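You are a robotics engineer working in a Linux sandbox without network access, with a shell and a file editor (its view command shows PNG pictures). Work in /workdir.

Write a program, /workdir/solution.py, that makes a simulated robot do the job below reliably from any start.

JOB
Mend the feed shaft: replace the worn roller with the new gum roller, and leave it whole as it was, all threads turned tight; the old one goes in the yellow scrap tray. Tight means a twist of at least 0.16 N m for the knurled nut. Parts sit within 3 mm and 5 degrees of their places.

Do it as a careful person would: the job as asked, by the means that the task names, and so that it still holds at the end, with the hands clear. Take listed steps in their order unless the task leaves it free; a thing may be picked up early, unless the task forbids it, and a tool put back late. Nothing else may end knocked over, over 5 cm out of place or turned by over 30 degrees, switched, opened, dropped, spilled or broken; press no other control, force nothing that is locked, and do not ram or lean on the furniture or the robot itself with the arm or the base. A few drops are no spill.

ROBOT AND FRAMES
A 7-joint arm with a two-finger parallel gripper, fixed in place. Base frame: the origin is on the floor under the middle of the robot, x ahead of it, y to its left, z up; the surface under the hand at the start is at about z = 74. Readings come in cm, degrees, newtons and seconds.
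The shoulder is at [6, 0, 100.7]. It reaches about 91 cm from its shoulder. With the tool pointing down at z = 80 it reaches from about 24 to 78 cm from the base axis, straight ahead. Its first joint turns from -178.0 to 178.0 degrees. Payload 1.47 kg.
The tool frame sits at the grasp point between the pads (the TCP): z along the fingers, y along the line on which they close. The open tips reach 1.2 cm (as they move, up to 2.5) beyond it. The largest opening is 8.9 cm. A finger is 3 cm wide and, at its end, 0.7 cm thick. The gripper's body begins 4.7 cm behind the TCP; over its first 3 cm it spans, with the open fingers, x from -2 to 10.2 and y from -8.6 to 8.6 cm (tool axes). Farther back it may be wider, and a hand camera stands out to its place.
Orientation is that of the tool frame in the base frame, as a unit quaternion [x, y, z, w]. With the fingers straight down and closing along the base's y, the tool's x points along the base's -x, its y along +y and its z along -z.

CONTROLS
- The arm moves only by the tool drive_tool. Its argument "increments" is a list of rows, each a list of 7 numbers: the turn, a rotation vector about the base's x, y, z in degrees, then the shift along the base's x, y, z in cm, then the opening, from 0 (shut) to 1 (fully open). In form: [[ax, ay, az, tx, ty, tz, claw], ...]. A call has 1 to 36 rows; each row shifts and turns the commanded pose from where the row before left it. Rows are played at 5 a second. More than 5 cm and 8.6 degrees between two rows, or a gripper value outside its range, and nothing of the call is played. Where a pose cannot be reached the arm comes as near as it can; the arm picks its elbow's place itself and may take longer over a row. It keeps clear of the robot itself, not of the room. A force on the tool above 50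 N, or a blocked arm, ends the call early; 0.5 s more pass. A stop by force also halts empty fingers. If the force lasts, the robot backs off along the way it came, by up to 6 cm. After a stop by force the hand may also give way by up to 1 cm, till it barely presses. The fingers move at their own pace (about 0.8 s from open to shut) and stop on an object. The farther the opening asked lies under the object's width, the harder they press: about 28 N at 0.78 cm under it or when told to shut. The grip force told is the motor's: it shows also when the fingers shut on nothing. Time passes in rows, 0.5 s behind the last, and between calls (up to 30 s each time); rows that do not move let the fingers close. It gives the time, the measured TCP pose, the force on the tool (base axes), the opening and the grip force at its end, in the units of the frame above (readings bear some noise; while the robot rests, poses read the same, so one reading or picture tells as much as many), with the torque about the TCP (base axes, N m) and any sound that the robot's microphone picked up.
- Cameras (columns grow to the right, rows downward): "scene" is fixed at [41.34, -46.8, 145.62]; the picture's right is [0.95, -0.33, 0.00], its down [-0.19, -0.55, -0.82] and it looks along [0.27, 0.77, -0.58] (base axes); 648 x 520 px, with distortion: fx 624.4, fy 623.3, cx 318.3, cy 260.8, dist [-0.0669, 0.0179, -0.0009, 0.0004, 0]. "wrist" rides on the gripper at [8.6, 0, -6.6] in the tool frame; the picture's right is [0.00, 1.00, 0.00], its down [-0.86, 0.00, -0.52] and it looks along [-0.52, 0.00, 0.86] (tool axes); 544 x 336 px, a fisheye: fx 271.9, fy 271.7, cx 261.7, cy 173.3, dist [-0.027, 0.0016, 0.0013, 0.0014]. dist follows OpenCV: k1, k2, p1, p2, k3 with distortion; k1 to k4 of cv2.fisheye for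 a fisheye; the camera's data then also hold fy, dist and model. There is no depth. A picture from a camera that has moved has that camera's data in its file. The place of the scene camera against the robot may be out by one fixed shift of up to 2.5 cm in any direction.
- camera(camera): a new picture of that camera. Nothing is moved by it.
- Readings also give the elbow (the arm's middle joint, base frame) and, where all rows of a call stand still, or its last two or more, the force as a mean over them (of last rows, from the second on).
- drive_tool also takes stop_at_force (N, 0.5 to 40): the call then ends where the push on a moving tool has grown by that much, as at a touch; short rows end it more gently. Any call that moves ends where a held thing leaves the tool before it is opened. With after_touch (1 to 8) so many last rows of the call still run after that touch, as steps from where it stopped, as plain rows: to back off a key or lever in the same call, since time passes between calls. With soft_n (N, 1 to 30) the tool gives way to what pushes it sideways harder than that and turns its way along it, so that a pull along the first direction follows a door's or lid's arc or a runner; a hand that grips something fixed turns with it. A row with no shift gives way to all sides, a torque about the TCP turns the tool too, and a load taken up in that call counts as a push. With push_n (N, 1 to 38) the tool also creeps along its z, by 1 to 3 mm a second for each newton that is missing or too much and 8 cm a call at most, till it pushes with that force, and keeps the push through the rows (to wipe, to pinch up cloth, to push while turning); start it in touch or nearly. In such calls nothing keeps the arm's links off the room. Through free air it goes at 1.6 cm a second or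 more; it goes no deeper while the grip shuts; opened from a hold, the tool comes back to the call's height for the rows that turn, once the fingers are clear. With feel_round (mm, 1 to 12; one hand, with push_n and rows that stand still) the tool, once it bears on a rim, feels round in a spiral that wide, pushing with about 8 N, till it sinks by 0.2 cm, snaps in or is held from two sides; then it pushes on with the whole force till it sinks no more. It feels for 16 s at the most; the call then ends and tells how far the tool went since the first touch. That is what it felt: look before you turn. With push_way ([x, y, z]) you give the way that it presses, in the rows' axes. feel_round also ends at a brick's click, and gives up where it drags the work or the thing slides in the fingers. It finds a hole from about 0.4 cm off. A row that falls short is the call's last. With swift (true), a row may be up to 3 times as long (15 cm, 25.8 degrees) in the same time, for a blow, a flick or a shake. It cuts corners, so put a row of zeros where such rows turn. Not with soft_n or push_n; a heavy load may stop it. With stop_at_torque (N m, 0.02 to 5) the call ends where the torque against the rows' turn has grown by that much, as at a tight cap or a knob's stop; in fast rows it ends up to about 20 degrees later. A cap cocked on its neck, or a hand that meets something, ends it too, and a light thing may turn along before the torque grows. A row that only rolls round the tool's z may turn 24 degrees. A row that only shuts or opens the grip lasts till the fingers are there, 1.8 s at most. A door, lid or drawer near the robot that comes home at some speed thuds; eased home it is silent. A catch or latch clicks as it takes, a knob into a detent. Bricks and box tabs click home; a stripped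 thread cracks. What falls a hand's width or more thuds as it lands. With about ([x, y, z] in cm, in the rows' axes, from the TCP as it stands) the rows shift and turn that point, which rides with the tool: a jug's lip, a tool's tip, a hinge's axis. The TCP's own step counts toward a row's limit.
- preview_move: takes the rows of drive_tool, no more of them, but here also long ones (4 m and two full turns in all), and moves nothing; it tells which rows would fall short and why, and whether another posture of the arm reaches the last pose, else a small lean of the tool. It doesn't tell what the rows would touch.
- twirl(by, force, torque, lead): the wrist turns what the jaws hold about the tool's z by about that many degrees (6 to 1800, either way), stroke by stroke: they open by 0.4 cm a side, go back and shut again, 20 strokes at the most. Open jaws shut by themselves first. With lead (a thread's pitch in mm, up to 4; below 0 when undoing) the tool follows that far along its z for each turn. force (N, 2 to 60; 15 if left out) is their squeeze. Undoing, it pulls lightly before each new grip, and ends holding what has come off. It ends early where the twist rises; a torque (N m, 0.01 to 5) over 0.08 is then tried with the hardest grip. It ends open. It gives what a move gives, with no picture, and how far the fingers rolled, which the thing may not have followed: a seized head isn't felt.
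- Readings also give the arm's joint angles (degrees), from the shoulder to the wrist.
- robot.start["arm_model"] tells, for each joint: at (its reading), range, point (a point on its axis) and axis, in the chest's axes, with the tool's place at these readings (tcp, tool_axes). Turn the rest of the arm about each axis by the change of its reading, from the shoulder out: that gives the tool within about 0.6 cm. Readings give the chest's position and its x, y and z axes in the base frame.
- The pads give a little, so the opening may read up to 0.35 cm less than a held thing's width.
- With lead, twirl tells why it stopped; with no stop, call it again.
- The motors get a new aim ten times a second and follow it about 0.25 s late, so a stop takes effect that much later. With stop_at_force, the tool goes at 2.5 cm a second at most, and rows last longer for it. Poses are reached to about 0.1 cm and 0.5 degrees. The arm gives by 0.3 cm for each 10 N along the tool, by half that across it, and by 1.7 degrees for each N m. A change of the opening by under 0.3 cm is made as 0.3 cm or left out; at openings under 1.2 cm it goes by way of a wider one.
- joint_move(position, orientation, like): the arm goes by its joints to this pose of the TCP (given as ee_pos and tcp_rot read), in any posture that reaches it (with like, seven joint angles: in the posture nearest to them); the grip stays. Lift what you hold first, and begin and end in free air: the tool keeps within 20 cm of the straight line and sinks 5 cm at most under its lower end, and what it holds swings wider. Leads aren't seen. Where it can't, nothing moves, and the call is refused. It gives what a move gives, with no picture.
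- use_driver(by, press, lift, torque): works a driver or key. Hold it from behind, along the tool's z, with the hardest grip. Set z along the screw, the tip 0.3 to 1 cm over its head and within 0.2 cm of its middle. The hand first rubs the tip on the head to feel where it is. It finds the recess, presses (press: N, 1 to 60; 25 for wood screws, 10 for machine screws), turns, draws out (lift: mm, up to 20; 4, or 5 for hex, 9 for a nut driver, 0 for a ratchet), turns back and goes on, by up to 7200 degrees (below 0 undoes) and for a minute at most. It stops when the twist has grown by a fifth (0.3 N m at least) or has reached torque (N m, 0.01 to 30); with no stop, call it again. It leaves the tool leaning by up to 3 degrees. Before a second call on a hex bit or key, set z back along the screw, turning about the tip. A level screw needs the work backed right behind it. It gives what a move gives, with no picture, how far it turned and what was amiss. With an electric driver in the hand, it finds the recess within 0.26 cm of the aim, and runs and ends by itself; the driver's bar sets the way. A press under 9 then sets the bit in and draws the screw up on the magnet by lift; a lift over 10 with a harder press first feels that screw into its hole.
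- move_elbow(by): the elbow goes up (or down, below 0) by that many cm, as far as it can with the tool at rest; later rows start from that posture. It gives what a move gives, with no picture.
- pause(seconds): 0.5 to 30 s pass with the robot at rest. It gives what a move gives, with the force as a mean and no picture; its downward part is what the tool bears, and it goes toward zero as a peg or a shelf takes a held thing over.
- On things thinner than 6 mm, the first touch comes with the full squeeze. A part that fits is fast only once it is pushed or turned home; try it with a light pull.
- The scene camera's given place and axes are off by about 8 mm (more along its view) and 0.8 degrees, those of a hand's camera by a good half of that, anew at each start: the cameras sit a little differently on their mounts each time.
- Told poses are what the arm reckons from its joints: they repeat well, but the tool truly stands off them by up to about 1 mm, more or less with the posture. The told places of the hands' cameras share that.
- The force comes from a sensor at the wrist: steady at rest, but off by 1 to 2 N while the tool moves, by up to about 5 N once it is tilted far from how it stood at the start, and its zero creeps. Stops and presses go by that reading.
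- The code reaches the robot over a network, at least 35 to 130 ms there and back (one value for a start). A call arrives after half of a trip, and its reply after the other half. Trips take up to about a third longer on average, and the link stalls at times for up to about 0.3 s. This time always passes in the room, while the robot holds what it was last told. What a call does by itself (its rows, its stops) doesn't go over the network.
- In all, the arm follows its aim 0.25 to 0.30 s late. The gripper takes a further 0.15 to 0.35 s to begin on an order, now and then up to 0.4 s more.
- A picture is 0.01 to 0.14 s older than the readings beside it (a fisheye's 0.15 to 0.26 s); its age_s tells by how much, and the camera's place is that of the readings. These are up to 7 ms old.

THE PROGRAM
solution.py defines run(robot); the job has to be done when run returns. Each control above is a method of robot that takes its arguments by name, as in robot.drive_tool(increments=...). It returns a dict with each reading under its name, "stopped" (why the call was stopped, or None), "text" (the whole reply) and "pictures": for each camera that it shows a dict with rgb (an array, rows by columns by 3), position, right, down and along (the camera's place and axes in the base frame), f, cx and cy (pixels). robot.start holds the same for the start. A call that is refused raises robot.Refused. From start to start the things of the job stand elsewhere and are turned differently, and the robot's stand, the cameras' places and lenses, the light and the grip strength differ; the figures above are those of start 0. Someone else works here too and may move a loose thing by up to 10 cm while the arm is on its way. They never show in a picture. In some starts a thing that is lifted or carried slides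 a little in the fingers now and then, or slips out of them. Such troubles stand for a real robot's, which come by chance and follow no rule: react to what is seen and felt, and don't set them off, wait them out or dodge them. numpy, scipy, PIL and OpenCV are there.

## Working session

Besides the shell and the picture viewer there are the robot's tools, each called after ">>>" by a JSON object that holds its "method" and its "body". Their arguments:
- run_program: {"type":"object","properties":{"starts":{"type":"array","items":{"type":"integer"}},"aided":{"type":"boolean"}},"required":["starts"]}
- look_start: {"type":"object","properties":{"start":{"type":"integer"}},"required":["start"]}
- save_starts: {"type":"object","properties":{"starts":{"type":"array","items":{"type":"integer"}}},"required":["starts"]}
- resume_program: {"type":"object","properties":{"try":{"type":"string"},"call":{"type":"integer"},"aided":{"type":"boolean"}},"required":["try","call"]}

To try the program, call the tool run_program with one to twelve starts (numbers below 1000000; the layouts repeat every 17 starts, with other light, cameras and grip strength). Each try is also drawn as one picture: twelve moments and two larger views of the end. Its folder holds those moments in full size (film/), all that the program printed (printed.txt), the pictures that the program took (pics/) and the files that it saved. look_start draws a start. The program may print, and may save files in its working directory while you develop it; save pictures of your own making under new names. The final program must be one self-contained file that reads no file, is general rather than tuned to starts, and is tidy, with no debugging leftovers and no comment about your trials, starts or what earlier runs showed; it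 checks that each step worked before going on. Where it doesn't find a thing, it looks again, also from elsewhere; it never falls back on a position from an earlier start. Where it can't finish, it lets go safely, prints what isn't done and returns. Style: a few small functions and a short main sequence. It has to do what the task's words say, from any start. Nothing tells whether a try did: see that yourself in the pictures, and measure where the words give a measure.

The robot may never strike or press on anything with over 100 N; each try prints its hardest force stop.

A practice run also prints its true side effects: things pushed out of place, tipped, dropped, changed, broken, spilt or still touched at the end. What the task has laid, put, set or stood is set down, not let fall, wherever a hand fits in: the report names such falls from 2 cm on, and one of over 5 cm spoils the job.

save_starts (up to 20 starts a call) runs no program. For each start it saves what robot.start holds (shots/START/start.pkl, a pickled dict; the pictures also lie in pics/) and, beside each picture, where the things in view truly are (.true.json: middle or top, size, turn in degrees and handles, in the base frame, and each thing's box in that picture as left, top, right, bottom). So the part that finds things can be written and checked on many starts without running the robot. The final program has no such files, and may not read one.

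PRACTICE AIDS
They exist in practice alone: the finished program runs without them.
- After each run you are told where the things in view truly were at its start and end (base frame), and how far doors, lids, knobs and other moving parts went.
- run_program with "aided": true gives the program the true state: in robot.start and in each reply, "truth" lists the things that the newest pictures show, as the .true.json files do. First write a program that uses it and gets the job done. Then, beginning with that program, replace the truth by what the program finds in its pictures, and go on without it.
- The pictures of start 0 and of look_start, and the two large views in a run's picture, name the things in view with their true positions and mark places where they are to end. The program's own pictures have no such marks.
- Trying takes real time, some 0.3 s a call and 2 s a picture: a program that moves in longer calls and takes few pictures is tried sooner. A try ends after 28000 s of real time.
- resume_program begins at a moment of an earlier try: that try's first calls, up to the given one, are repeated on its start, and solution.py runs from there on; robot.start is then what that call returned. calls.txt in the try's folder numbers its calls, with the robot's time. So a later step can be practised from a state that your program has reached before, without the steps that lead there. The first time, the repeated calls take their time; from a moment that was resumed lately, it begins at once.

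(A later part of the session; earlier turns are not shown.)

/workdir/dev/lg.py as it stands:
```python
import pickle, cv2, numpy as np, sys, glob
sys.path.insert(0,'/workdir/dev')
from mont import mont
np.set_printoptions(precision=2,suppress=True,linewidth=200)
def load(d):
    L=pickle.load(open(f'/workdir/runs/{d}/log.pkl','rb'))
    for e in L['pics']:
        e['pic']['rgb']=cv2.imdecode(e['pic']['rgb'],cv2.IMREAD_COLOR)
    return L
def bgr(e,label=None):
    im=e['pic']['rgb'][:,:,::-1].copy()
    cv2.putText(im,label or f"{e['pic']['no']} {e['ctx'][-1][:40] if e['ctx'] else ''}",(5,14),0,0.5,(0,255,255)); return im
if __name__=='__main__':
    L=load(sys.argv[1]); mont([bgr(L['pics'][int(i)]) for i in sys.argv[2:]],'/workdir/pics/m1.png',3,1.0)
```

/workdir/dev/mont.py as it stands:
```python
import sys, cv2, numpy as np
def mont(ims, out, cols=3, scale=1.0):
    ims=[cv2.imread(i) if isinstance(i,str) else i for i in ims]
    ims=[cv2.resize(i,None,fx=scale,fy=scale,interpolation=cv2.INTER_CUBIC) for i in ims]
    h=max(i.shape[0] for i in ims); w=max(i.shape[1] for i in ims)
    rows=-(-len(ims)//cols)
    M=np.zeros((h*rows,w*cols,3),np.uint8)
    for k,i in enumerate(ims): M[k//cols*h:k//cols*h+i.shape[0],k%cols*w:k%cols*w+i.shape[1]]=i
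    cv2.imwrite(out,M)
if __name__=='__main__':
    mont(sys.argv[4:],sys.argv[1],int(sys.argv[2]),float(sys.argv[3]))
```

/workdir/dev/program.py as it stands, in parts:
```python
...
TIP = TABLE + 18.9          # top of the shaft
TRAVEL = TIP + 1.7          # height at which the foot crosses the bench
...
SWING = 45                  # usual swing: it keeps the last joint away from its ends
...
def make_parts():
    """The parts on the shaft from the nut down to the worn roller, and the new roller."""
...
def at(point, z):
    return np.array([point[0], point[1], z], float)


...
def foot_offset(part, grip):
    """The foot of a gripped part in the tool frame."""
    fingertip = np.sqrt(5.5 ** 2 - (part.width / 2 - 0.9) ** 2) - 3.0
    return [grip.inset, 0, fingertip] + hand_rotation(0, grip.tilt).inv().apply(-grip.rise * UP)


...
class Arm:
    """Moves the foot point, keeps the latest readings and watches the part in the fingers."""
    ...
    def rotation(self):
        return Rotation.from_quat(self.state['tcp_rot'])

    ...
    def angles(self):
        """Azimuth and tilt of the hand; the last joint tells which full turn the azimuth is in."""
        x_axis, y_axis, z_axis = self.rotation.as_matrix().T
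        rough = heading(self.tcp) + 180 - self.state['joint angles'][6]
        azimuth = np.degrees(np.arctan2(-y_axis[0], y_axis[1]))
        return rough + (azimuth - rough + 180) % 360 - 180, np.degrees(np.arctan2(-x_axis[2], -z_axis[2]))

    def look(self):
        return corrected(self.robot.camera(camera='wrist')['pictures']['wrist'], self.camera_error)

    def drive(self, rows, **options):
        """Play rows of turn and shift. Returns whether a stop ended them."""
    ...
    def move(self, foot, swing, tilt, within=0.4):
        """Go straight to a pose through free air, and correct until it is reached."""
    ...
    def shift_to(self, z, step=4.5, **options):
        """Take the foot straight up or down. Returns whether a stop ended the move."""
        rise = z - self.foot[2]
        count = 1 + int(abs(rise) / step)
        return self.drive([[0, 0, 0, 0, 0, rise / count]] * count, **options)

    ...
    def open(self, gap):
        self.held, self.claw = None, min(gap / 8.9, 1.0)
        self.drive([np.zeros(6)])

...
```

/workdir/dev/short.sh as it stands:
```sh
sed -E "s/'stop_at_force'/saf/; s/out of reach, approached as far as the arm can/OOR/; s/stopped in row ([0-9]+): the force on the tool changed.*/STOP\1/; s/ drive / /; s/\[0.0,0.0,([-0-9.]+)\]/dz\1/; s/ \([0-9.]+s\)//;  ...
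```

```bash
cd /workdir && python3 dev/stats.py 012 | cut -c1-330; echo; awk '/bring bearing thread_on/{f=1} f' runs/012_start28/log.txt | sh dev/short.sh 200 | head -64
```

```text
start17 new -0.2/-1.1 s2 e-0.11,-0.02 | gro -1.1 s1 e-0.00,-0.04 | gum -1.1 s1 e-0.04,-0.06 | bea -1.0 s1 e+0.11,-0.08 | tim -1.1 s1 e-0.04,-0.11 | knu -0.3/-0.8 s0 e-0.11,+0.01 spot>=0.45 lvl>=0.05 q3max 131 OOR 0 {"Trouble('the fingers missed the gum roller')"}
start18 new -0.1/-1.0 s2 e-0.22,-0.02 | gro -0.9 s1 e-0.13,-0.14 | gum -1.0 s2 e-0.07,-0.08 | bea -1.1 s1 e-0.04,-0.06 | tim -1.0 s1 e-0.01,-0.04 | knu -0.7 s0 e-0.00,-0.04 spot>=0.43 lvl>=0.27 q3max 37 OOR 0 
start19 new -1.0 s3 e-0.03,+0.05 | gro -1.1 s2 e-0.10,+0.06 | gum -1.0 s2 e-0.02,+0.01 | bea -1.1 s1 e-0.01,+0.03 | tim -1.1 s1 e+0.04,+0.06 | knu -0.1/0.0/-0.0/-0.6 s0 e-0.01,+0.06 spot>=0.41 lvl>=0.08 q3max 38 OOR 0 {"Trouble('the timing pulley is not properly in the fingers')"}
start21 new -1.1 s2 e-0.10,-0.16 | gro -1.0 s1 e-0.09,-0.13 | gum -1.1 s1 e+0.01,-0.16 | bea -1.1 s1 e-0.01,-0.06 | tim -1.1 s1 e+0.03,-0.09 | knu -0.8 s0 e+0.04,-0.11 spot>=0.45 lvl>=0.28 q3max 82 OOR 1 
start22 new -1.1 s3 e-0.14,-0.03 | gro -0.1/-1.0 s1 e-0.26,+0.02 | gum -1.1 s1 e-0.06,-0.01 | bea -1.1 s1 e+0.04,-0.00 | tim -1.2 s1 e+0.01,-0.02 | knu -0.6 s0 e-0.07,+0.01 spot>=0.44 lvl>=0.06 q3max 74 OOR 0 {"Trouble('the fingers missed the gum roller')", "Trouble('the grooved pulley is not properly in the fingers')"}
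start23 new -1.0 s2 e-0.09,-0.10 | gro -1.0 s1 e-0.14,-0.09 | gum -1.1 s1 e-0.01,-0.08 | bea -1.1 s1 e-0.01,-0.03 | tim -1.1 s1 e-0.02,-0.06 | knu -0.6 s0 e-0.07,-0.15 spot>=0.47 lvl>=0.27 q3max 41 OOR 0 
start24 new -1.2 s4 e-0.08,-0.02 | gro -1.0 s2 e-0.15,-0.00 | gum -1.1 s1 e-0.01,-0.00 | bea -1.1 s2 e-0.06,+0.09 | tim -1.0 s1 e+0.01,+0.06 | knu -0.2/-0.7 s0 e-0.06,+0.07 spot>=0.46 lvl>=0.27 q3max 82 OOR 0 {"Trouble('the timing pulley is not properly in the fingers')"}
start27 new -1.0 s3 e-0.10,-0.04 | gro -1.0 s1 e-0.02,-0.05 | gum -1.1 s1 e+0.03,+0.04 | bea -1.0 s1 e+0.05,-0.02 | tim -1.1 s1 e+0.05,+0.02 | knu -0.6 s0 e+0.02,+0.05 spot>=0.42 lvl>=0.25 q3max 29 OOR 0 
start28 new -0.0/-1.0 s4 e-0.23,+0.08 | gro -0.2/-1.0 s2 e-0.20,-0.01 | gum -1.0 s2 e+0.03,+0.03 spot>=0.46 lvl>=0.1 q3max 106 OOR 32 {"Trouble('the bearing could not be handled')", "Trouble('the arm cannot reach a pose')", "Trouble('the fingers missed the bearing')"}
start30 new -0.2/-0.3/-0.1/-0.2/-0.1/-0.9 s2 e-0.20,+0.14 | gro -0.2/-1.0 s2 e-0.19,+0.14 | gum -0.2/-0.2/-0.1/-1.1 s1 e-0.03,+0.17 | bea -0.2/-1.0 s1 e-0.13,+0.18 | tim -1.2 s2 e-0.01,+0.09 | knu 0.3/0.3/0.3/0.2/0.3/-0.4/0.1/0.6/-0.3/-0.1/-0.2/-0.0/-0.7 s0 e-0.04,+0.10 spot>=0.43 lvl>=0.27 q3max 43 OOR 0 {"Trouble('the arm cann
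start32 new -1.0 s4 e-0.12,-0.04 | gro -0.2/-1.1 s1 e-0.23,+0.01 | gum -1.1 s2 e-0.07,+0.05 | bea -1.1 s1 e-0.16,+0.03 | tim -1.0 s1 e-0.08,+0.00 | knu 0.0/-0.6 s0 e-0.15,+0.05 spot>=0.44 lvl>=0.18 q3max 32 OOR 0 
start33 new -0.8 s4 e-0.11,-0.03 | gro -1.1 s1 e-0.11,+0.04 | gum -1.1 s1 e-0.04,-0.08 | bea -1.1 s1 e+0.02,-0.02 | tim -1.1 s1 e-0.06,-0.06 | knu -0.6 s0 e-0.05,-0.04 spot>=0.45 lvl>=0.05 q3max 37 OOR 0 {"Trouble('the fingers missed the new roller')"}

> bring bearing thread_on
>> fetch bearing
>>> home_in bearing
  = choose_grip bearing -> ((0,0,0.20),45)
#185 t507.8 1r dz0.45  foot[66.17,-19.84,94.59] lean-0.1,-0.0 F[-0.2,0.5,0.0] w6.2 q[-25,34,10,68,-6,78,138]
#186 t509.4 5r [-13.44,-9.06,-0.67]  foot[52.71,-28.99,94.61] lean-0.0,0.1 F[0.3,0.4,0.4] w6.2 q[-34,15,3,97,-1,68,136]
#187 t510.8 4r [-0.02,0.03,-9.51]  foot[52.71,-28.94,85.07] lean0.1,0.0 F[-0.2,0.4,0.3] w6.2 q[-36,20,5,106,-2,54,136]
>>>> sight bearing
#188 camera pic24 [([52.5, -29.0, 74.5], 0)]
  = spot_part pic24 bearing [52.68, -28.96, 74.0] 12 -> ([52.68, -28.96, 74.0],0.49)
  = sight  -> [52.65, -28.96, 74.0]
#189 t512.3 3r [-0.06,-0.01,-4.97]  foot[52.56,-28.95,80.1] lean-0.2,-0.0 F[-0.2,0.3,0.2] w6.2 q[-35,24,4,109,-2,47,137]
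>>>> sight bearing
#190 camera pic25 [([52.5, -29.0, 74.5], 0)]
  = spot_part pic25 bearing [52.65, -28.96, 74.0] 12 -> ([52.65, -28.96, 74.0],0.50)
  = sight  -> [52.63, -28.93, 74.0]
  = home_in  -> ((0,0,0.20),45)
>>> grasp bearing 45 0
#191 t513.7 1r dz0.0  foot[52.57,-28.95,80.12] lean-0.2,-0.0 F[-0.22,0.32,0.23] w4.8 q[-35,24,4,109,-2,47,137]
#192 t514.7 2r [0.07,-0.01,-2.12]  foot[52.67,-28.95,77.95] lean0.2,-0.1 F[-0.2,0.4,0.4] w4.8 q[-35,27,4,109,-2,45,136]
#193 t516.9 8r dz-3.95 {saf: 6} foot[52.7,-28.91,74.04] lean0.2,-0.1 F[-0.1,0.4,0.4] w4.8 q[-36,32,5,109,-4,40,137]
#194 t517.9 2r [-0.07,-0.03,-0.04]  foot[52.61,-29.04,74.04] lean0.0,0.0 F[-0.2,0.4,0.4] w4.8 q[-36,31,5,110,-4,39,138]
#195 t518.9 2r [0.03,0.09,-0.04]  foot[52.64,-28.88,74.02] lean0.0,0.0 F[-0.1,0.6,0.3] w4.8 q[-36,31,5,110,-4,39,138]
#196 t520.7 2r dz0.0  foot[52.64,-28.9,73.95] lean0.0,0.0 F[-0.1,0.28,0.49] w0.0 q[-36,31,5,110,-4,39,138]
!! grasp Trouble('the fingers missed the bearing')
!! fetch Trouble('the fingers missed the bearing')
>> put_aside bearing
#197 t521.9 3r dz0.0  foot[52.64,-28.9,73.95] lean0.0,0.0 F[-0.11,0.24,0.51] w0.0 q[-36,31,5,110,-4,39,138]
#198 t523.3 1r dz0.0  foot[52.64,-28.9,73.95] lean0.0,0.0 F[-0.11,0.24,0.51] w4.76 q[-36,31,5,110,-4,39,138]
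#199 t524.9 5r dz20.65  foot[52.64,-28.82,94.61] lean0.0,0.0 F[-0.1,0.5,0.1] w4.76 q[-35,15,3,97,-1,68,136]
#200 t526.6 5r [13.51,8.91,-0.01]  foot[66.17,-19.95,94.66] lean-0.2,-0.1 F[-0.2,0.3,0.4] w4.76 q[-25,34,10,69,-6,77,138]
>>> level_on_shaft bearing
#201 camera pic26 [([54.2, -35.7, 74.5], 0)]
  = find_level pic26 bearing [66.15, -19.91, 92.9] 87.50 93.20 -> (87.90,0.11)
>>> search_part bearing
>>>> overview [66.15, -19.91, 92.9] 10 11
#202 t529.0 5r [-16.51,5.46,1.94]  foot[49.56,-14.49,96.56] lean0.2,-0.1 F[-0.3,0.4,0.2] w4.76 q[-28,-3,9,116,1,67,135]
#203 t534.0 22r [0.09,0.02,0.04]  foot[49.66,-14.49,96.56] lean-0.1,0.1 F[-0.2,0.3,0.3] w4.76 q[-23,-3,5,116,0,67,0]
#204 t535.8 6r [9.14,8.33,11.08]  foot[60.12,-6.25,108.04] lean0.0,-30.2 F[-0.5,0.4,0.5] w4.76 q[-21,-12,13,119,5,43,-4]
#205 camera pic27 [([54.2, -35.7, 74.5], 0)]
  = overview  -> pic27
  = spot_part pic27 bearing [66.15, -19.91, 92.9] 45 -> ([88.35, -23.66, 74.0],0.34)
>>>> overview [66.15, -19.91, 92.9] 10 -11
#206 t538.4 6r [-6.74,-20.45,-0.04]  foot[53.2,-27.31,107.94] lean0.1,-30.0 F[-0.4,0.5,0.5] w4.76 q[-32,-12,2,119,0,43,0]
#207 camera pic28 [([54.2, -35.7, 74.5], 0)]
  = overview  -> pic28
  = spot_part pic28 bearing [66.15, -19.91, 92.9] 45 -> ([89.1, -21.86, 74.0],0.40)
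>> fetch bearing
>>> home_in bearing
  = choose_grip bearing -> ((0,0,0.20),45)
#208 t540.7 5r [-7.38,4.27,-11.34]  foot[45.81,-22.97,96.65] lean0.1,-30.0 F[-0.5,0.4,0.7] w4.76 q[-31,-24,1,148,1,25,0]
#209 t545.9 23r [1.16,-0.74,0.31]  foot[45.75,-22.94,96.45] lean-0.1,-0.0 F[0.0,0.5,0.3] w4.76 q[-55,-3,24,116,1,67,134]
#210 t547.9 11r [43.35,1.07,-1.85]  foot[70.99,-22.3,95.42] lean0.0,0.4 F[-0.2,0.3,0.6] w4.76 q[-23,62,23,21,-20,98,141]  {'OOR': 'row 6 (row 6: the arm is stretched; short by 0.8 cm and 0.0 degrees)'
#211 t549.0 move_  {'by': 30} foot[70.95,-22.34,95.39] lean-0.0,0.2 F[-0.4,0.4,0.2] w4.76 q[-24,61,23,23,-20,98,141]  {'OOR': 'row 1'}
#212 t549.8 6r [18.16,0.48,-0.79]  foot[70.95,-22.34,95.39] lean-0.0,0.2 F[-0.3,0.3,0.1] w4.76 q[-24,61,23,23,-20,98,141]  {'OOR': 'row 1 (row 1: the arm is stretched; short by 3.6 cm and 1.0 degrees)
#213 t550.8 move_  {'by': 30} foot[70.95,-22.34,95.4] lean-0.0,0.2 F[-0.2,0.2,0.2] w4.76 q[-24,60,23,24,-20,97,141]  {'OOR': 'row 1'}
#214 t551.6 6r [18.16,0.48,-0.8]  foot[70.95,-22.33,95.39] lean-0.0,0.2 F[-0.2,0.3,0.3] w4.76 q[-24,60,23,24,-20,97,141]  {'OOR': 'row 1 (row 1: the arm is stretched; short by 3.6 cm and 1.0 degrees)'
#215 t552.5 move_  {'by': 30} foot[70.95,-22.33,95.39] lean-0.0,0.2 F[-0.2,0.3,0.2] w4.76 q[-24,60,23,24,-20,97,141]  {'OOR': 'row 1'}
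#216 t553.3 6r [18.16,0.47,-0.79]  foot[71.02,-22.26,95.24] lean-0.0,0.2 F[-0.2,0.3,0.3] w4.76 q[-24,60,23,24,-20,97,141]  {'OOR': 'row 1 (row 1: the arm is stretched; short by 3.6 cm and 1.0 degrees)
#217 t554.5 move_  {'by': 30} foot[71.02,-22.27,95.25] lean-0.0,0.2 F[-0.2,0.4,0.3] w4.76 q[-24,60,23,24,-20,97,141]  {'OOR': 'row 1'}
!! home_in Trouble('the arm cannot reach a pose')
!! fetch Trouble('the arm cannot reach a pose')
>> put_aside bearing
#218 t555.6 3r dz0.0  foot[71.02,-22.26,95.25] lean-0.0,0.2 F[-0.19,0.35,0.32] w4.76 q[-24,60,23,24,-20,97,141]
```

```bash
cd /workdir && for s in 19 22 24; do echo "== $s"; n=$(grep -n "not properly" runs/012_start$s/log.txt | head -1 | cut -d: -f1); sed -n "$((n-8)),$((n+26))p" runs/012_start$s/log.txt | grep -v "^>>>>\|= overview\|^!! f\|^!! t" | sh dev/short.sh 135; done
```

```text
== 19
#216 t550.7 2r [-0.13,0.08,-3.01]  foot[55.65,1.05,77.99] lean0.0,-0.4 F[0.0,0.2,-0.4] w5.85 q[-14,19,15,122,-8,40,141]
#217 t552.9 8r dz-3.99 {saf: 6} foot[55.68,1.04,74.03] lean-0.1,-0.3 F[0.0,0.0,-0.4] w5.85 q[-12,24,14,122,-10,35,142]
#218 t553.9 2r [-0.0,-0.02,-0.03]  foot[55.66,1.04,73.96] lean0.0,0.3 Fdz-0.4 w5.85 q[-13,24,14,123,-10,34,142]
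#219 t555.9 2r dz0.0  foot[55.68,1.03,73.98] lean0.0,0.3 F[0.06,-0.01,-0.31] w4.17 q[-13,24,14,123,-10,34,142]
#220 t557.0 2r dz6.0  foot[55.67,1.04,80.06] lean0.0,0.3 F[0.1,0.1,-1.0] w4.17 q[-14,17,15,122,-6,42,139]
>> thread_on timing pulley
>>> find_bore timing pulley
#221 t558.6 4r dz14.54  foot[55.66,1.0,94.61] lean0.0,0.3 F[0.0,-0.1,-0.4] w2.04 q[-14,5,15,110,-1,64,136] stopped in row 4: the held t
>> put_aside timing pulley
#222 t559.8 3r dz0.0  foot[55.66,1.0,94.61] lean0.0,0.3 F[-0.06,0.01,-0.56] w0.0 q[-14,5,15,110,-1,65,136]
#223 t561.4 1r dz0.0  foot[55.66,1.0,94.61] lean0.0,0.3 F[-0.03,0.02,-0.57] w5.8 q[-14,5,15,110,-1,65,136]
#224 t563.0 4r [10.47,-5.92,0.01]  foot[66.14,-4.95,94.59] lean-0.3,0.0 F[0.1,0.1,-0.4] w5.8 q[-13,27,11,81,-5,73,138]
>>> level_on_shaft timing pulley
#225 camera pic30 [([51.4, 3.9, 75.0], 180)]
  = find_level pic30 timing pulley [66.11, -4.93, 92.9] 88.60 93.20 -> (89.00,0.08)
>>> search_part timing pulley
#226 t565.1 5r [-14.29,1.17,2.01]  foot[51.79,-3.77,96.56] lean0.2,0.1 F[0.3,0.6,-0.1] w5.8 q[-16,-3,10,116,1,67,134]
#227 t570.1 22r [0.06,0.01,0.04]  foot[51.84,-3.76,96.58] lean-0.1,-0.1 F[0.4,0.1,-0.2] w5.8 q[-12,-3,7,116,0,67,0]
#228 t571.9 6r [3.94,10.44,11.07]  foot[57.03,6.9,107.97] lean0.2,-30.1 F[1.5,-0.2,0.0] w5.8 q[-8,-18,14,124,6,43,-4]
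#229 camera pic31 [([51.4, 3.9, 75.0], 180)]
  = spot_part pic31 timing pulley [66.11, -4.93, 92.9] 45 -> ([51.41, 4.07, 74.0],0.43)
#230 t574.3 6r [-1.73,-21.44,0.03]  foot[55.27,-15.18,108.03] lean-0.3,-29.8 F[1.0,-0.7,-0.2] w5.8 q[-20,-17,2,124,2,44,-2]
#231 camera pic32 [([51.4, 3.9, 75.0], 180)]
  = spot_part pic32 timing pulley [66.11, -4.93, 92.9] 45 -> ([87.56, -3.58, 74.0],0.39)
>> fetch timing pulley
>>> home_in timing pulley
  = choose_grip timing pulley -> ((0,0,0.20),45)
#232 t576.2 4r [-5.3,1.64,-11.43]  foot[49.95,-13.43,96.58] lean0.1,-30.0 F[0.5,-0.6,-0.2] w5.8 q[-19,-23,2,148,2,25,-1]
#233 t581.4 23r [1.24,-0.49,0.37]  foot[50.04,-13.6,96.75] lean0.1,0.1 F[-0.1,0.0,-0.4] w5.8 q[-41,-3,24,116,2,67,134]
== 22
>> park grooved pulley
  = choose_grip new roller -> ((35,0.30,1.00),45)
  = free_spot grooved pulley (35,1.00,0.50) -> [45.13, -25.92, 74.0]
#92 t345.7 6r [-21.06,-5.82,0.12]  foot[45.18,-25.91,94.54] lean0.2,35.4 F[-0.6,0.4,0.0] w3.68 q[-68,-14,22,137,50,47,91]
#93 t347.1 4r [-0.03,-0.0,-9.54]  foot[45.15,-25.86,85.04] lean-0.0,34.9 F[-1.0,0.4,0.3] w3.68 q[-64,-2,23,141,60,33,78]
#94 camera pic12 [([45.0, -25.9, 85.9], 0)]
>>> set_down grooved pulley [45.13, -25.92, 74.0] 45 35
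#95 t348.5 3r [-0.03,-0.06,-6.04]  foot[45.1,-25.93,78.97] lean-0.1,35.0 F[-1.1,0.4,0.2] w2.4 q[-62,8,23,141,71,25,64] stopped in row 3
!! set_down Trouble('the grooved pulley is not properly in the fingers')
!! park Trouble('the grooved pulley is not properly in the fingers')
>> put_aside grooved pulley
#96 t349.7 3r dz0.0  foot[45.1,-25.94,79.0] lean-0.1,35.1 F[-0.79,0.48,0.27] w0.0 q[-62,8,23,141,71,25,64]
#97 t351.3 1r dz0.0  foot[45.11,-25.94,79.0] lean-0.1,35.1 F[-0.77,0.5,0.28] w5.31 q[-62,8,23,141,71,25,64]
#98 t352.7 4r dz15.6  foot[45.05,-25.98,94.55] lean-0.3,34.9 F[-0.6,0.7,0.7] w5.31 q[-63,-14,18,137,49,46,92]
#99 t354.9 7r [21.67,6.15,-0.41]  foot[66.19,-19.89,94.66] lean0.1,-0.1 F[-0.6,0.2,0.4] w5.31 q[-36,37,28,68,-17,79,144]
>>> level_on_shaft grooved pulley
#100 camera pic13 [([50.7, -30.1, 74.9], 0)]
  = find_level pic13 grooved pulley [66.13, -19.92, 92.9] 82.90 93.20 -> (89.00,0.10)
>>> search_part grooved pulley
#101 t357.3 5r [-16.52,5.46,1.94]  foot[49.63,-14.44,96.5] lean-0.1,0.1 F[-0.7,0.2,0.0] w5.31 q[-48,-3,29,116,2,66,134]
#102 t362.3 22r [0.06,0.01,0.1]  foot[49.66,-14.41,96.54] lean0.0,0.1 F[-0.4,0.1,0.1] w5.31 q[-41,-3,22,116,1,67,-1]
#103 t364.2 6r [9.13,8.23,11.11]  foot[60.13,-6.32,108.03] lean0.2,-30.0 F[-0.7,0.2,0.4] w5.31 q[-41,-14,31,118,11,44,-8]
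#104 camera pic14 [([50.7, -30.1, 74.9], 0)]
  = spot_part pic14 grooved pulley [66.13, -19.92, 92.9] 45 -> ([50.98, -29.97, 74.0],0.55)
#105 t366.4 6r [-6.79,-20.41,-0.03]  foot[53.16,-27.3,107.91] lean-0.1,-30.1 F[-0.5,0.3,0.4] w5.31 q[-50,-12,18,119,7,43,-5]
#106 camera pic15 [([50.7, -30.1, 74.9], 0)]
  = spot_part pic15 grooved pulley [66.13, -19.92, 92.9] 45 -> ([50.83, -29.82, 74.0],0.50)
>> fetch grooved pulley
>>> home_in grooved pulley
  = choose_grip grooved pulley -> ((35,1.00,0.50),35)
#107 t368.4 5r [-8.4,4.87,-11.77]  foot[45.75,-22.92,96.59] lean-0.1,-30.1 F[-0.6,0.1,0.6] w5.31 q[-46,-27,17,151,17,26,-12]
== 24
#39 t240.3 4r [10.45,-4.58,-0.14]  foot[43.06,-43.13,94.6] lean0.5,-0.1 F[1.0,0.6,-0.1] w4.16 q[-52,19,3,91,-1,70,136]
#40 t241.8 1r dz0.0  foot[43.03,-43.14,94.59] lean0.5,-0.0 F[0.87,0.71,-0.1] w5.76 q[-52,19,3,91,-1,70,136]
#41 t242.9 2r [0.02,0.01,0.0]  foot[43.05,-43.15,94.61] lean-0.4,0.2 F[0.7,0.8,0.0] w5.76 q[-52,19,3,92,-1,69,136]
#42 t245.7 11r dz-5.41 {saf: 6} foot[43.05,-43.2,89.2] lean-0.5,0.1 F[0.8,0.7,0.2] w5.76 q[-51,21,2,98,-1,61,135]
#43 t246.8 2r [0.0,0.03,-0.0]  foot[43.1,-43.1,89.2] lean0.2,-0.2 F[0.9,0.6,-0.1] w5.76 q[-51,22,2,97,-1,62,135]
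#44 t248.5 2r dz0.0  foot[43.12,-43.11,89.22] lean0.2,-0.1 F[0.75,0.59,-0.17] w4.16 q[-51,21,2,97,-1,62,136]
#45 t250.2 11r dz5.4 {saf: 15} foot[43.04,-43.2,92.14] lean0.0,-0.0 F[1.1,0.4,0.0] w2.12 q[-51,20,2,94,0,66,135] stopped in row 6: the 
>> put_aside timing pulley
#46 t251.4 3r dz0.0  foot[43.01,-43.14,92.03] lean0.2,-0.1 F[0.29,1.61,-0.16] w0.96 q[-51,20,2,94,0,66,135]
#47 t252.9 1r dz0.0  foot[43.07,-43.2,92.08] lean0.0,-0.0 F[0.78,1.03,-0.91] w5.8 q[-51,20,2,94,-1,66,135]
#48 t253.8 1r dz2.52  foot[43.05,-43.19,94.6] lean0.1,-0.0 F[0.8,1.0,-0.5] w5.8 q[-50,19,1,92,0,70,135]
#49 t254.8 2r [-0.06,-0.0,-0.02]  foot[43.13,-43.17,94.67] lean0.0,-0.0 F[1.1,0.9,-0.2] w5.8 q[-50,19,1,91,0,70,135]
>>> level_on_shaft timing pulley
#50 camera pic9 [([43.1, -43.1, 90.2], 0)]
  = find_level pic9 timing pulley [43.05, -43.15, 92.9] 88.60 93.20 -> (89.20,0.37)
  = level_on_shaft  -> 89.20
>> fetch timing pulley
>>> take_off timing pulley
#51 t256.4 2r [-0.08,0.02,-0.07]  foot[42.96,-43.2,94.57] lean0.0,-0.0 F[1.1,0.8,-0.4] w5.8 q[-50,19,1,92,0,69,135]
#52 t257.2 1r dz0.0  foot[42.97,-43.19,94.57] lean0.0,-0.0 F[0.97,0.62,-0.34] w5.8 q[-50,19,1,92,0,69,135]
#53 t258.3 2r [0.08,0.04,0.0]  foot[43.01,-43.09,94.57] lean0.0,-0.0 F[1.0,0.9,-0.5] w5.8 q[-50,19,1,92,0,69,135]
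#54 t261.2 11r dz-5.37 {saf: 6} foot[43.08,-43.12,89.22] lean0.0,-0.0 F[0.7,0.8,-0.2] w5.8 q[-50,21,0,97,0,61,135]
#55 t262.2 2r [-0.03,-0.03,-0.02]  foot[43.07,-43.12,89.21] lean0.0,-0.0 F[0.9,0.7,-0.3] w5.8 q[-50,21,0,98,0,61,135]
#56 t264.2 2r dz0.0  foot[43.07,-43.13,89.22] lean0.0,-0.0 F[0.7,0.73,-0.21] w4.16 q[-50,21,0,98,0,61,135]
#57 t267.1 11r dz5.4 {saf: 15} foot[43.0,-43.11,94.57] lean0.0,-0.0 F[0.8,1.0,-1.0] w4.16 q[-49,19,0,92,0,69,135]
>> park timing pulley
  = choose_grip new roller -> ((35,0.30,1.00),315)
  = free_spot timing pulley (0,0,0.20) -> [38.55, -32.65, 74.0]
#58 t268.8 4r [-4.45,10.46,0.03]  foot[38.55,-32.67,94.58] lean-0.1,0.2 F[0.8,1.0,-1.1] w4.16 q[-46,-2,1,118,0,63,135]
#59 t270.2 4r [0.01,0.01,-9.58]  foot[38.54,-32.73,85.0] lean-0.1,-0.1 F[0.7,0.7,-0.9] w4.16 q[-45,5,0,127,0,48,135]
#60 camera pic10 [([38.6, -32.7, 86.0], 0)]
```

```bash
cd /workdir && awk '/bring knurled nut screw_on/{f=1} f' runs/012_start30/log.txt | grep -v "^>>>>" | sh dev/short.sh 128 | sed -n '18,75p'; grep -n "calibrate  ->\|camera error" runs/012_start30/log.txt
```

```text
#279 t643.4 2r [0.0,0.04,-2.38]  foot[41.06,-30.27,78.0] lean0.1,-0.2 F[0.0,-0.2,0.2] w4.76 q[-22,14,-19,129,8,38,130]
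#280 t645.9 9r dz-4.0 {saf: 6} foot[41.13,-30.28,74.07] lean0.1,-0.2 F[0.0,-0.4,0.3] w4.76 q[-23,20,-18,130,11,32,127]
#281 t646.9 2r [-0.05,0.0,-0.07]  foot[41.07,-30.19,73.98] lean-0.4,0.2 F[0.3,-0.1,0.5] w4.76 q[-23,20,-18,130,11,31,127]
#282 t648.0 2r [0.03,-0.11,0.02]  foot[41.08,-30.35,74.0] lean0.3,0.2 F[0.3,-0.2,0.4] w4.76 q[-23,20,-17,130,12,32,126]
#283 t649.7 2r dz0.0  foot[41.07,-30.34,74.0] lean0.5,0.2 F[-0.03,-0.23,0.4] w3.12 q[-23,20,-17,130,12,32,126]
#284 t650.9 2r dz6.0  foot[41.11,-30.26,80.07] lean0.5,0.2 F[0.2,-0.5,0.0] w3.12 q[-21,12,-20,128,7,41,130]
>> screw_on knurled nut
>>> find_bore knurled nut
#285 t652.4 4r dz14.53  foot[41.07,-30.28,94.61] lean0.5,0.2 F[0.2,-0.1,0.1] w3.12 q[-19,-1,-22,117,0,64,135]
#286 t653.8 4r [9.19,-5.83,-0.01]  foot[50.31,-36.09,94.49] lean-0.1,-0.2 F[0.0,-0.4,0.0] w3.16 q[-22,21,-21,91,7,70,130]
#287 camera pic34 [([50.4, -36.2, 94.9], 1)]
  = find_level pic34 knurled nut [50.31, -36.09, 94.49] 93.29 94.99 -> (94.19,0.22)
#288 t655.1 2r [-0.07,-0.04,-0.59]  foot[50.19,-36.15,93.94] lean-0.1,-0.3 F[-0.1,-0.5,0.0] w3.16 q[-22,21,-21,91,8,69,130]
#289 t656.2 2r [0.04,0.02,-0.04]  foot[50.27,-36.13,93.96] lean-0.1,0.5 F[-0.1,-0.3,0.1] w3.16 q[-22,20,-21,92,8,68,130]
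#290 t659.1 21r dz-2.06 {saf: 5} foot[50.24,-36.14,93.22] lean-0.1,0.5 F[-0.2,0.1,1.1] w3.16 q[-22,21,-21,93,8,68,130] STOP12
#291 t660.0 1r dz0.5  foot[50.26,-36.16,93.71] lean-0.3,0.4 F[-0.1,-0.2,0.1] w3.16 q[-22,21,-21,92,8,68,130]
#292 t661.1 2r [-0.19,0.0,0.01]  foot[50.08,-36.15,93.71] lean0.2,0.1 F[0.2,-0.1,0.2] w3.16 q[-22,21,-21,92,8,69,130]
#293 t663.7 19r dz-1.81 {saf: 5} foot[50.1,-36.16,93.2] lean0.2,0.1 F[0.2,-0.2,1.3] w3.16 q[-22,21,-21,92,8,68,130] STOP10
#294 t664.6 1r dz0.5  foot[50.04,-36.16,93.71] lean0.2,0.1 F[0.2,-0.6,-0.1] w3.16 q[-22,21,-21,92,8,69,130]
#295 t665.7 2r [0.41,0.06,-0.01]  foot[50.49,-36.09,93.64] lean-0.1,-0.3 F[-0.1,-0.9,0.1] w3.16 q[-22,22,-21,91,8,69,130]
#296 t668.1 18r dz-1.74 {saf: 5} foot[50.45,-36.11,93.22] lean0.0,-0.3 F[-0.2,0.0,1.0] w3.16 q[-22,22,-21,92,8,69,130] STOP9
#297 t669.0 1r dz0.5  foot[50.43,-36.09,93.72] lean0.0,-0.3 F[-0.1,-0.5,-0.2] w3.16 q[-22,22,-21,91,8,69,130]
#298 t670.0 2r [-0.22,0.16,-0.0]  foot[50.26,-35.95,93.68] lean0.3,0.0 F[0.2,-0.2,0.1] w3.16 q[-22,21,-21,92,8,69,130]
#299 t672.6 18r dz-1.78 {saf: 5} foot[50.2,-35.98,93.12] lean0.2,-0.1 F[-0.9,-0.1,0.6] w3.16 q[-22,21,-21,92,8,68,129] STOP10
#300 t673.4 1r dz0.5  foot[50.3,-35.88,93.69] lean0.3,0.0 F[0.0,-0.1,-0.2] w3.16 q[-22,21,-21,92,8,69,130]
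#301 t674.5 2r [-0.03,-0.43,-0.07]  foot[50.22,-36.39,93.61] lean-0.1,0.3 F[0.4,-0.3,0.4] w3.16 q[-22,21,-21,92,8,68,130]
#302 t675.6 2r [0.06,0.06,0.01]  foot[50.26,-36.32,93.59] lean0.0,-0.3 F[0.1,-0.2,0.1] w3.16 q[-22,22,-21,91,8,69,130]
#303 t677.9 17r dz-1.69 {saf: 5} foot[50.27,-36.36,93.21] lean0.0,-0.3 F[-0.1,0.0,0.9] w3.16 q[-22,22,-21,92,8,69,130] STOP9
#304 t678.8 1r dz0.5  foot[50.29,-36.33,93.69] lean0.0,-0.3 F[0.0,-0.3,-0.3] w3.16 q[-22,22,-21,91,8,69,130]
#305 t679.9 2r [-0.28,0.38,0.02]  foot[50.01,-35.94,93.66] lean-0.3,-0.0 F[-0.1,-0.3,0.3] w3.16 q[-21,20,-22,93,8,68,130]
#306 t683.3 18r dz-1.76 {saf: 5} foot[50.11,-35.96,92.54] lean-0.3,0.1 F[0.4,-0.1,0.4] w3.16 q[-21,21,-21,94,8,66,130] STOP14
#307 t684.2 1r dz0.5  foot[50.03,-35.94,93.13] lean-0.3,0.1 F[1.2,0.0,1.1] w3.16 q[-21,20,-22,94,8,67,130]
#308 t685.2 2r [0.44,-0.38,-0.09]  foot[50.15,-36.03,92.75] lean0.9,-0.5 F[-5.3,5.4,0.9] w3.16 q[-22,22,-21,92,9,69,129]
#309 t686.3 2r [0.29,-0.24,0.29]  foot[50.23,-36.04,92.75] lean0.4,-0.6 F[-10.7,10.5,-0.5] w3.16 q[-22,22,-21,92,8,68,130]
#310 t687.4 2r [0.21,-0.25,0.29]  foot[50.47,-36.04,92.88] lean0.5,-0.2 F[-11.3,13.6,-1.5] w3.12 q[-22,22,-21,92,9,69,130]
#311 t688.4 2r [-0.01,-0.25,0.16]  foot[50.52,-36.04,92.96] lean0.2,-0.1 F[-11.7,16.8,-2.0] w3.12 q[-22,22,-21,92,8,68,129]
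#312 t689.9 11r dz-1.06 {saf: 5} foot[50.7,-35.99,93.03] lean0.3,0.1 F[-0.3,2.1,2.7] w3.16 q[-22,22,-21,92,9,68,129] STOP4
#313 t691.0 1r dz0.5  foot[50.7,-36.11,93.47] lean0.2,0.1 F[0.0,-0.2,-0.1] w3.16 q[-22,22,-21,91,9,69,129]
#314 t692.0 2r [-0.63,-0.23,0.06]  foot[50.06,-36.34,93.55] lean0.2,0.2 F[0.6,-0.1,1.1] w3.16 q[-22,21,-22,92,8,68,129]
#315 t693.7 17r dz-1.65 {saf: 5} foot[50.04,-36.34,93.55] lean0.2,0.1 F[0.2,0.1,1.2] w3.16 q[-22,21,-22,92,8,69,129] STOP5
#316 t694.5 1r dz0.5  foot[50.01,-36.34,94.05] lean0.2,0.1 F[0.1,-0.1,-0.1] w3.16 q[-22,21,-22,91,8,69,129]
#317 t695.6 2r [0.42,0.44,0.0]  foot[50.46,-35.9,94.04] lean-0.1,-0.2 F[0.0,-0.3,0.0] w3.16 q[-21,21,-22,91,8,69,130]
#318 t700.1 22r dz-2.14 {saf: 5} foot[50.55,-35.92,92.62] lean-0.3,0.1 F[0.7,-0.8,0.5] w3.16 q[-21,21,-22,93,8,67,130] STOP19
#319 t700.9 1r dz0.5  foot[50.56,-35.87,93.08] lean-0.3,0.1 F[3.8,-2.1,-1.4] w3.16 q[-21,21,-22,93,8,67,130]
#320 t702.0 2r [-0.71,-0.31,0.04]  foot[50.19,-35.94,93.13] lean0.1,0.3 F[8.6,-0.7,-2.6] w3.16 q[-21,21,-22,93,8,68,130]
#321 t703.1 2r [-0.33,-0.22,-0.01]  foot[50.01,-35.98,93.11] lean0.3,0.2 F[9.5,1.6,-2.6] w3.16 q[-21,21,-22,93,8,68,129]
#322 t704.1 2r [-0.15,-0.17,0.01]  foot[49.93,-36.0,93.13] lean0.4,-0.3 F[8.8,3.8,-2.0] w3.16 q[-21,21,-22,93,8,68,130]
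#323 t705.2 2r [-0.1,-0.15,-0.01]  foot[49.18,-36.71,93.24] lean-0.6,-0.5 F[0.6,0.4,1.9] w3.16 q[-21,20,-22,94,8,68,130]
!! find_bore Trouble('the arm cannot reach a pose')
!! screw_on Trouble('the arm cannot reach a pose')
>> put_aside knurled nut
#324 t706.5 3r dz0.0  foot[49.14,-36.73,93.23] lean-0.5,-0.6 F[0.2,0.2,2.27] w3.16 q[-21,20,-22,94,8,68,130]
>>> park knurled nut (-1,0,0.20)
  = free_spot knurled nut (-1,0,0.20) -> [39.75, -31.63, 74.0]
#325 t707.4 1r dz1.37  foot[49.16,-36.74,94.56] lean-0.5,-0.6 F[-0.1,-0.3,-0.1] w3.16 q[-21,20,-23,92,7,70,130]
#326 t708.9 4r [-9.4,5.08,0.04]  foot[39.76,-31.64,94.54] lean-0.2,-0.9 F[0.1,-0.2,-0.2] w3.16 q[-18,-1,-25,117,-1,64,136]
#327 t710.3 4r [-0.01,0.0,-9.54]  foot[39.68,-31.68,85.03] lean0.1,-1.1 F[0.3,-0.1,-0.1] w3.16 q[-19,6,-25,125,3,50,133]
#328 camera pic35 [([39.8, -31.8, 85.2], 7)]
37:  = calibrate  -> [50.25, -36.13, 92.9] (0.4s)
38:  camera error [0.02, 0.33, -1.2, -0.1, -0.13, -0.37]
```

```bash
cd /workdir && grep -l "feel_round" -r runs/*/calls.txt runs/*/printed.txt dev/*.py 2>/dev/null | head; for s in 17 22 33; do n=$(grep -n "fingers missed" runs/012_start$s/log.txt | head -1 | cut -d: -f1); echo "== $s"; sed -n "$((n-12)),$((n+14))p" runs/012_start$s/log.txt | grep "camera\|spot_part" | cut -c1-140; done; grep -n "OOR\|out of reach" runs/012_start21/log.txt | sh dev/short.sh 330; for s in 17 22 21; do python3 - <<EOF
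import re
T=open('/workdir/runs/012_start$s/log.txt').read().split('\n')
best=[(abs(eval(re.search(r' q(\[.*?\])',l)[1])[2]),i) for i,l in enumerate(T) if ' q[' in l]
m=max(best); print($s,m, T[m[1]][:150]); print([l for l in T[:m[1]] if l.startswith('>')][-3:])
EOF
done
```

```text
== 17
#168 camera pic21 [([66.0, 20.0, 82.1], 0), ([63.0, 0.4, 75.4], 0)]
  = spot_part pic21 gum roller [62.99, 0.24, 74.0] 12 -> ([62.89, 0.24, 74.0],0.50) (0.1s)
#179 camera pic22 [([66.0, 20.0, 82.1], 0), ([70.3, -0.2, 75.4], 0)]
== 22
#194 camera pic27 [([66.0, -20.0, 82.1], 0), ([60.1, -31.9, 75.4], 0)]
  = spot_part pic27 gum roller [60.07, -31.81, 74.0] 12 -> ([60.07, -31.81, 74.0],0.53) (0.1s)
#204 camera pic28 [([66.0, -20.0, 82.1], 0), ([50.7, -28.8, 75.4], 0)]
== 33
  = spot_part pic15 new roller [62.45, 7.3, 74.0] 12 -> ([62.55, 7.4, 74.0],0.49) (0.1s)
#131 camera pic16 [([68.9, 1.9, 75.4], 0), ([43.1, 17.6, 75.4], 0)]
7:#2 t1.9 move_  {'by': 30} foot[32.04,0.48,119.3] lean-0.1,0.0 F[-0.3,-0.1,0.0] w8.88 q[-81,-56,32,107,30,120,135]  {'OOR': 'row 1'}
17 (131, 419) #239 t587.8 drive 2r [0.0,0.0,0.0]  foot[68.88,7.85,73.97] lean-0.1,-0.1 F[-0.55,-0.55,0.25] w4.21 q[-139,-59,131,82,47,61,110]  
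['>>>> sight timing pulley', '>>>> sight timing pulley', '>>> grasp timing pulley 45 0']
22 (74, 437) #246 t604.2 drive 4r [0.0,0.0,14.62]  foot[48.23,-18.39,94.69] lean-0.3,0.3 F[-0.7,-0.2,-0.6] w3.17 q[-101,-8,74,118,9,64,128]  
['>>> grasp bearing 45 0', '>> thread_on bearing', '>>> find_bore bearing']
21 (82, 9) #4 t10.6 drive 29r [0.03,0.06,-0.03]  foot[51.97,0.82,96.61] lean0.1,0.3 F[0.2,-0.2,0.2] w8.88 q[-86,-14,82,118,15,65,-12]  
['>> find_shaft ', '>>> unwind [66.5, -19.5, 74.0]', '>>> overview [66.5, -19.5, 74.0] 10 11']
```

```bash
cd /workdir && python3 - <<'EOF'
import sys; sys.path.insert(0,'/workdir/dev')
from lg import *
L=load('012_start19'); ims=[]
for e in L['pics']:
    if e['ctx'] and e['ctx'][-1].startswith('sight timing'):
        im=e['pic']['rgb'][40:200,180:340,::-1].copy(); ims.append(cv2.resize(im,None,fx=2,fy=2,interpolation=cv2.INTER_CUBIC))
e=[e for e in L['pics'] if e['ctx'] and e['ctx'][-1].startswith('level_on_shaft timing')][-1]
ims.append(cv2.resize(e['pic']['rgb'][70:230,180:340,::-1].copy(),None,fx=2,fy=2,interpolation=cv2.INTER_CUBIC))
cv2.imwrite('/workdir/pics/m1.png',np.hstack(ims))
EOF
```

```text
(no output)
```

View /workdir/pics/m1.png

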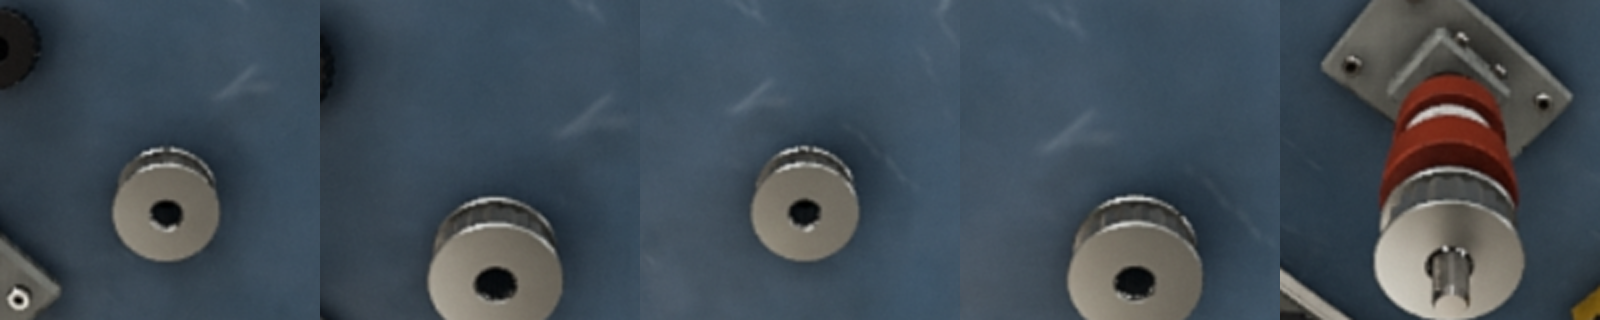

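```bash
cd /workdir && cat > dev/x1.py <<'EOF'
def _main(robot):
    arm = Arm(robot); _ST['arm'] = arm
    parts = make_parts(); part = parts[0]
    S = np.array([50.25, -36.13, 92.9]); true = np.array([50.15, -36.0, 92.9])
    arm.claw = 0.0; arm.offset = arm.rotation.inv().apply(at(S, 94.2) - arm.tcp); arm.offset[:2] = 0
    for k, (dx, dy) in enumerate([(0, 0), (0.25, 0), (0, -0.3), (-0.28, 0.28), (0.45, 0), (0.1, -0.13)]):
        arm.move(at(true + [dx, dy, 0], TIP + 0.5), SWING, 0, within=0.05)
        r = robot.drive_tool(increments=[[0, 0, 0, 0, 0, 0, 0.0]] * 2, push_n=8, feel_round=6, push_way=[0, 0, -1])
        arm.state = r
        print(k, (dx, dy), np.round(arm.foot - true, 2), r['time'], r['wrist_force'], r['stopped'], {a: b for a, b in r.items() if a not in _KNOWN})
        arm.drive([[0, 0, 0, 0, 0, 0.4]] * 4, soft_n=1.5)
    arm.look()
EOF
cat dev/program.py dev/hook.py dev/x1.py > solution.py; sed -n 285,289p runs/012_start30/calls.txt | cut -c1-150
```

```text
285 652.4 s drive_tool
286 653.8 s drive_tool
287 654.0 s camera
288 655.1 s drive_tool
289 656.2 s drive_tool
```

>>> {"method": "resume_program", "body": {"try": "012_start30", "call": 287, "aided": true}}

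```text
start 30: the program ran to its end; ended at 721 s after 26 calls; force stops 0; side effects: fs nut is still touched; picture: runs/013_start30/film.png
truly, at the start (base frame, cm): shaft bearing middle [50.2, -36.0, 78.5], turned -135.0 degrees; brass spacer middle [50.2, -36.0, 79.9], turned -135.0 degrees; gum roller middle [36.0, -41.1, 75.4], turned 61.0 degrees; grooved pulley middle [50.2, -36.0, 84.4], turned -135.0 degrees; gum roller middle [50.2, -36.0, 86.7], turned -135.0 degrees; shaft bearing middle [50.2, -36.0, 88.6], turned -135.0 degrees; timing pulley middle [50.2, -36.0, 90.2], turned -135.0 degrees; knurled nut middle [50.2, -36.0, 92.0], turned -135.0 degrees; worn roller middle [50.2, -36.0, 82.1], turned -135.0 degrees; yellow scrap tray top [69.3, -18.4, 74.4], turned -135.0 degrees
truly, at the end (base frame, cm): shaft bearing middle [50.2, -36.1, 78.5], turned -136.0 degrees; brass spacer middle [50.2, -36.1, 79.9], turned -136.0 degrees; gum roller middle [50.2, -36.1, 82.1], turned 76.0 degrees; grooved pulley middle [50.2, -36.0, 84.4], turned -140.0 degrees; gum roller middle [50.2, -36.0, 86.7], turned -137.0 degrees; shaft bearing middle [50.2, -36.1, 88.6], turned -136.0 degrees; timing pulley middle [50.2, -36.1, 90.2], turned -136.0 degrees; knurled nut middle [50.3, -36.1, 94.5], turned 41.0 degrees; worn roller middle [70.1, -18.0, 75.8], turned -116.0 degrees; yellow scrap tray top [69.4, -18.4, 74.4], turned -135.0 degrees; leaflet middle [62.2, -57.2, 87.3], turned -153.0 degrees; scrap tray middle [69.4, -18.4, 75.7], turned -135.0 degrees
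0 (0, 0) [-0.02 -0.01 -0.79] 666.0 [-0.2, -0.2, 0.8] stopped in row 2: it sank and bears again, or is held from two sides; the commanded pose is now the measured one {'the tool went since the first touch': [0.02, 0.01, -0.08], 'stopped in row 2': 'it sank and bears again, or is held from two sides; the commanded pose is now the measured one'}
1 (0.25, 0) [-0.01 -0.01 -0.81] 678.7 [0.5, -0.3, 0.2] stopped in row 2: it sank and bears again, or is held from two sides; the commanded pose is now the measured one {'the tool went since the first touch': [-0.31, 0.05, -0.72], 'stopped in row 2': 'it sank and bears again, or is held from two sides; the commanded pose is now the measured one'}
2 (0, -0.3) [-0.01 -0.02 -0.8 ] 689.3 [0.1, -0.7, 1.1] stopped in row 2: it sank and bears again, or is held from two sides; the commanded pose is now the measured one {'the tool went since the first touch': [-0.08, 0.37, -0.7], 'stopped in row 2': 'it sank and bears again, or is held from two sides; the commanded pose is now the measured one'}
3 (-0.28, 0.28) [-0.02 -0.02 -0.81] 702.2 [1.0, -0.3, 1.0] stopped in row 2: it sank and bears again, or is held from two sides; the commanded pose is now the measured one {'the tool went since the first touch': [0.24, -0.27, -0.65], 'stopped in row 2': 'it sank and bears again, or is held from two sides; the commanded pose is now the measured one'}
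4 (0.45, 0) [-0.02 -0.02 -0.82] 712.9 [0.5, -1.0, 0.4] stopped in row 2: it sank and bears again, or is held from two sides; the commanded pose is now the measured one {'the tool went since the first touch': [-0.54, 0.03, -0.69], 'stopped in row 2': 'it sank and bears again, or is held from two sides; the commanded pose is now the measured one'}
5 (0.1, -0.13) [-0.06 -0.03 -0.79] 719.7 [0.1, -0.7, 0.8] stopped in row 2: it sank and bears again, or is held from two sides; the commanded pose is now the measured one {'the tool went since the first touch': [-0.18, 0.16, -0.67], 'stopped in row 2': 'it sank and bears again, or is held from two sides; the commanded pose is now the measured one'}
```

```bash
cd /workdir && grep -n -A4 "find_bore \(new\|groo\)" runs/012_start30/log.txt | sh dev/short.sh 140; cat > dev/x1.py <<'EOF'
def _main(robot):
    arm = Arm(robot); _ST['arm'] = arm
    parts = make_parts(); part = parts[-1] if arm.gap > 4 else parts[4]
    S = np.array([50.25, -36.13, 92.9]); true = np.array([50.15, -36.0, 92.9])
    arm.claw = 0.0; arm.offset = foot_offset(part, part.grip)
    for k, (dx, dy) in enumerate([(0, 0), (0.3, 0), (0, -0.35), (-0.35, 0.28), (0.5, 0)]):
        arm.move(at(true + [dx, dy, 0], TIP + 0.7), SWING, 35, within=0.05)
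        r = robot.drive_tool(increments=[[0, 0, 0, 0, 0, 0, 0.0]] * 2, push_n=8, feel_round=6, push_way=[0, 0, -1])
        arm.state = r
        print(k, (dx, dy), np.round(arm.foot - true, 2), np.round(arm.angles(), 1), r['time'], r['wrist_force'], r['stopped'][:70], r.get('the tool went since the first touch'))
        arm.shift_to(TRAVEL, step=0.5, stop_at_force=25)
        arm.look()
EOF
cat dev/program.py dev/hook.py dev/x1.py > solution.py
```

```text
214:>>> find_bore new roller
215-#125 t407.2 4r dz14.67  foot[35.81,-41.17,94.68] lean-0.1,35.0 F[-0.1,-1.2,-0.5] w4.6 q[-38,-7,-25,131,40,41,98]
216-#126 t408.8 5r [14.44,4.76,-0.08]  foot[50.29,-36.08,94.56] lean0.1,34.8 F[-0.1,-1.0,-0.9] w4.6 q[-30,6,-18,117,44,44,97]
217-#127 t409.9 2r [-0.05,-0.04,-0.67]  foot[50.17,-36.16,93.87] lean-0.0,34.8 F[0.0,-1.1,-0.8] w4.6 q[-30,6,-18,118,45,44,96]
218-#128 t410.9 2r [0.07,0.03,0.02]  foot[50.28,-36.04,93.85] lean-0.0,35.6 F[0.2,-1.1,-0.4] w4.6 q[-30,6,-18,118,46,43,95]
--
282:>>> find_bore grooved pulley
283-#176 t483.9 4r dz14.58  foot[42.64,-48.11,94.6] lean0.3,35.2 F[0.6,-1.1,0.1] w3.64 q[-37,13,-26,109,48,47,97]
284-#177 t485.6 5r [7.61,11.88,0.0]  foot[50.27,-36.18,94.63] lean-0.3,34.9 F[0.0,-1.3,-0.1] w3.64 q[-28,6,-20,117,45,44,97]
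285-#178 t486.6 2r [-0.02,0.04,-0.73]  foot[50.17,-36.15,93.86] lean0.4,35.0 F[0.2,-0.9,0.1] w3.64 q[-28,7,-20,117,46,44,96]
286-#179 t487.7 2r [0.07,0.05,0.04]  foot[50.25,-36.11,93.94] lean-0.3,35.0 F[0.1,-1.5,-0.2] w3.64 q[-28,7,-20,117,46,43,96]
```

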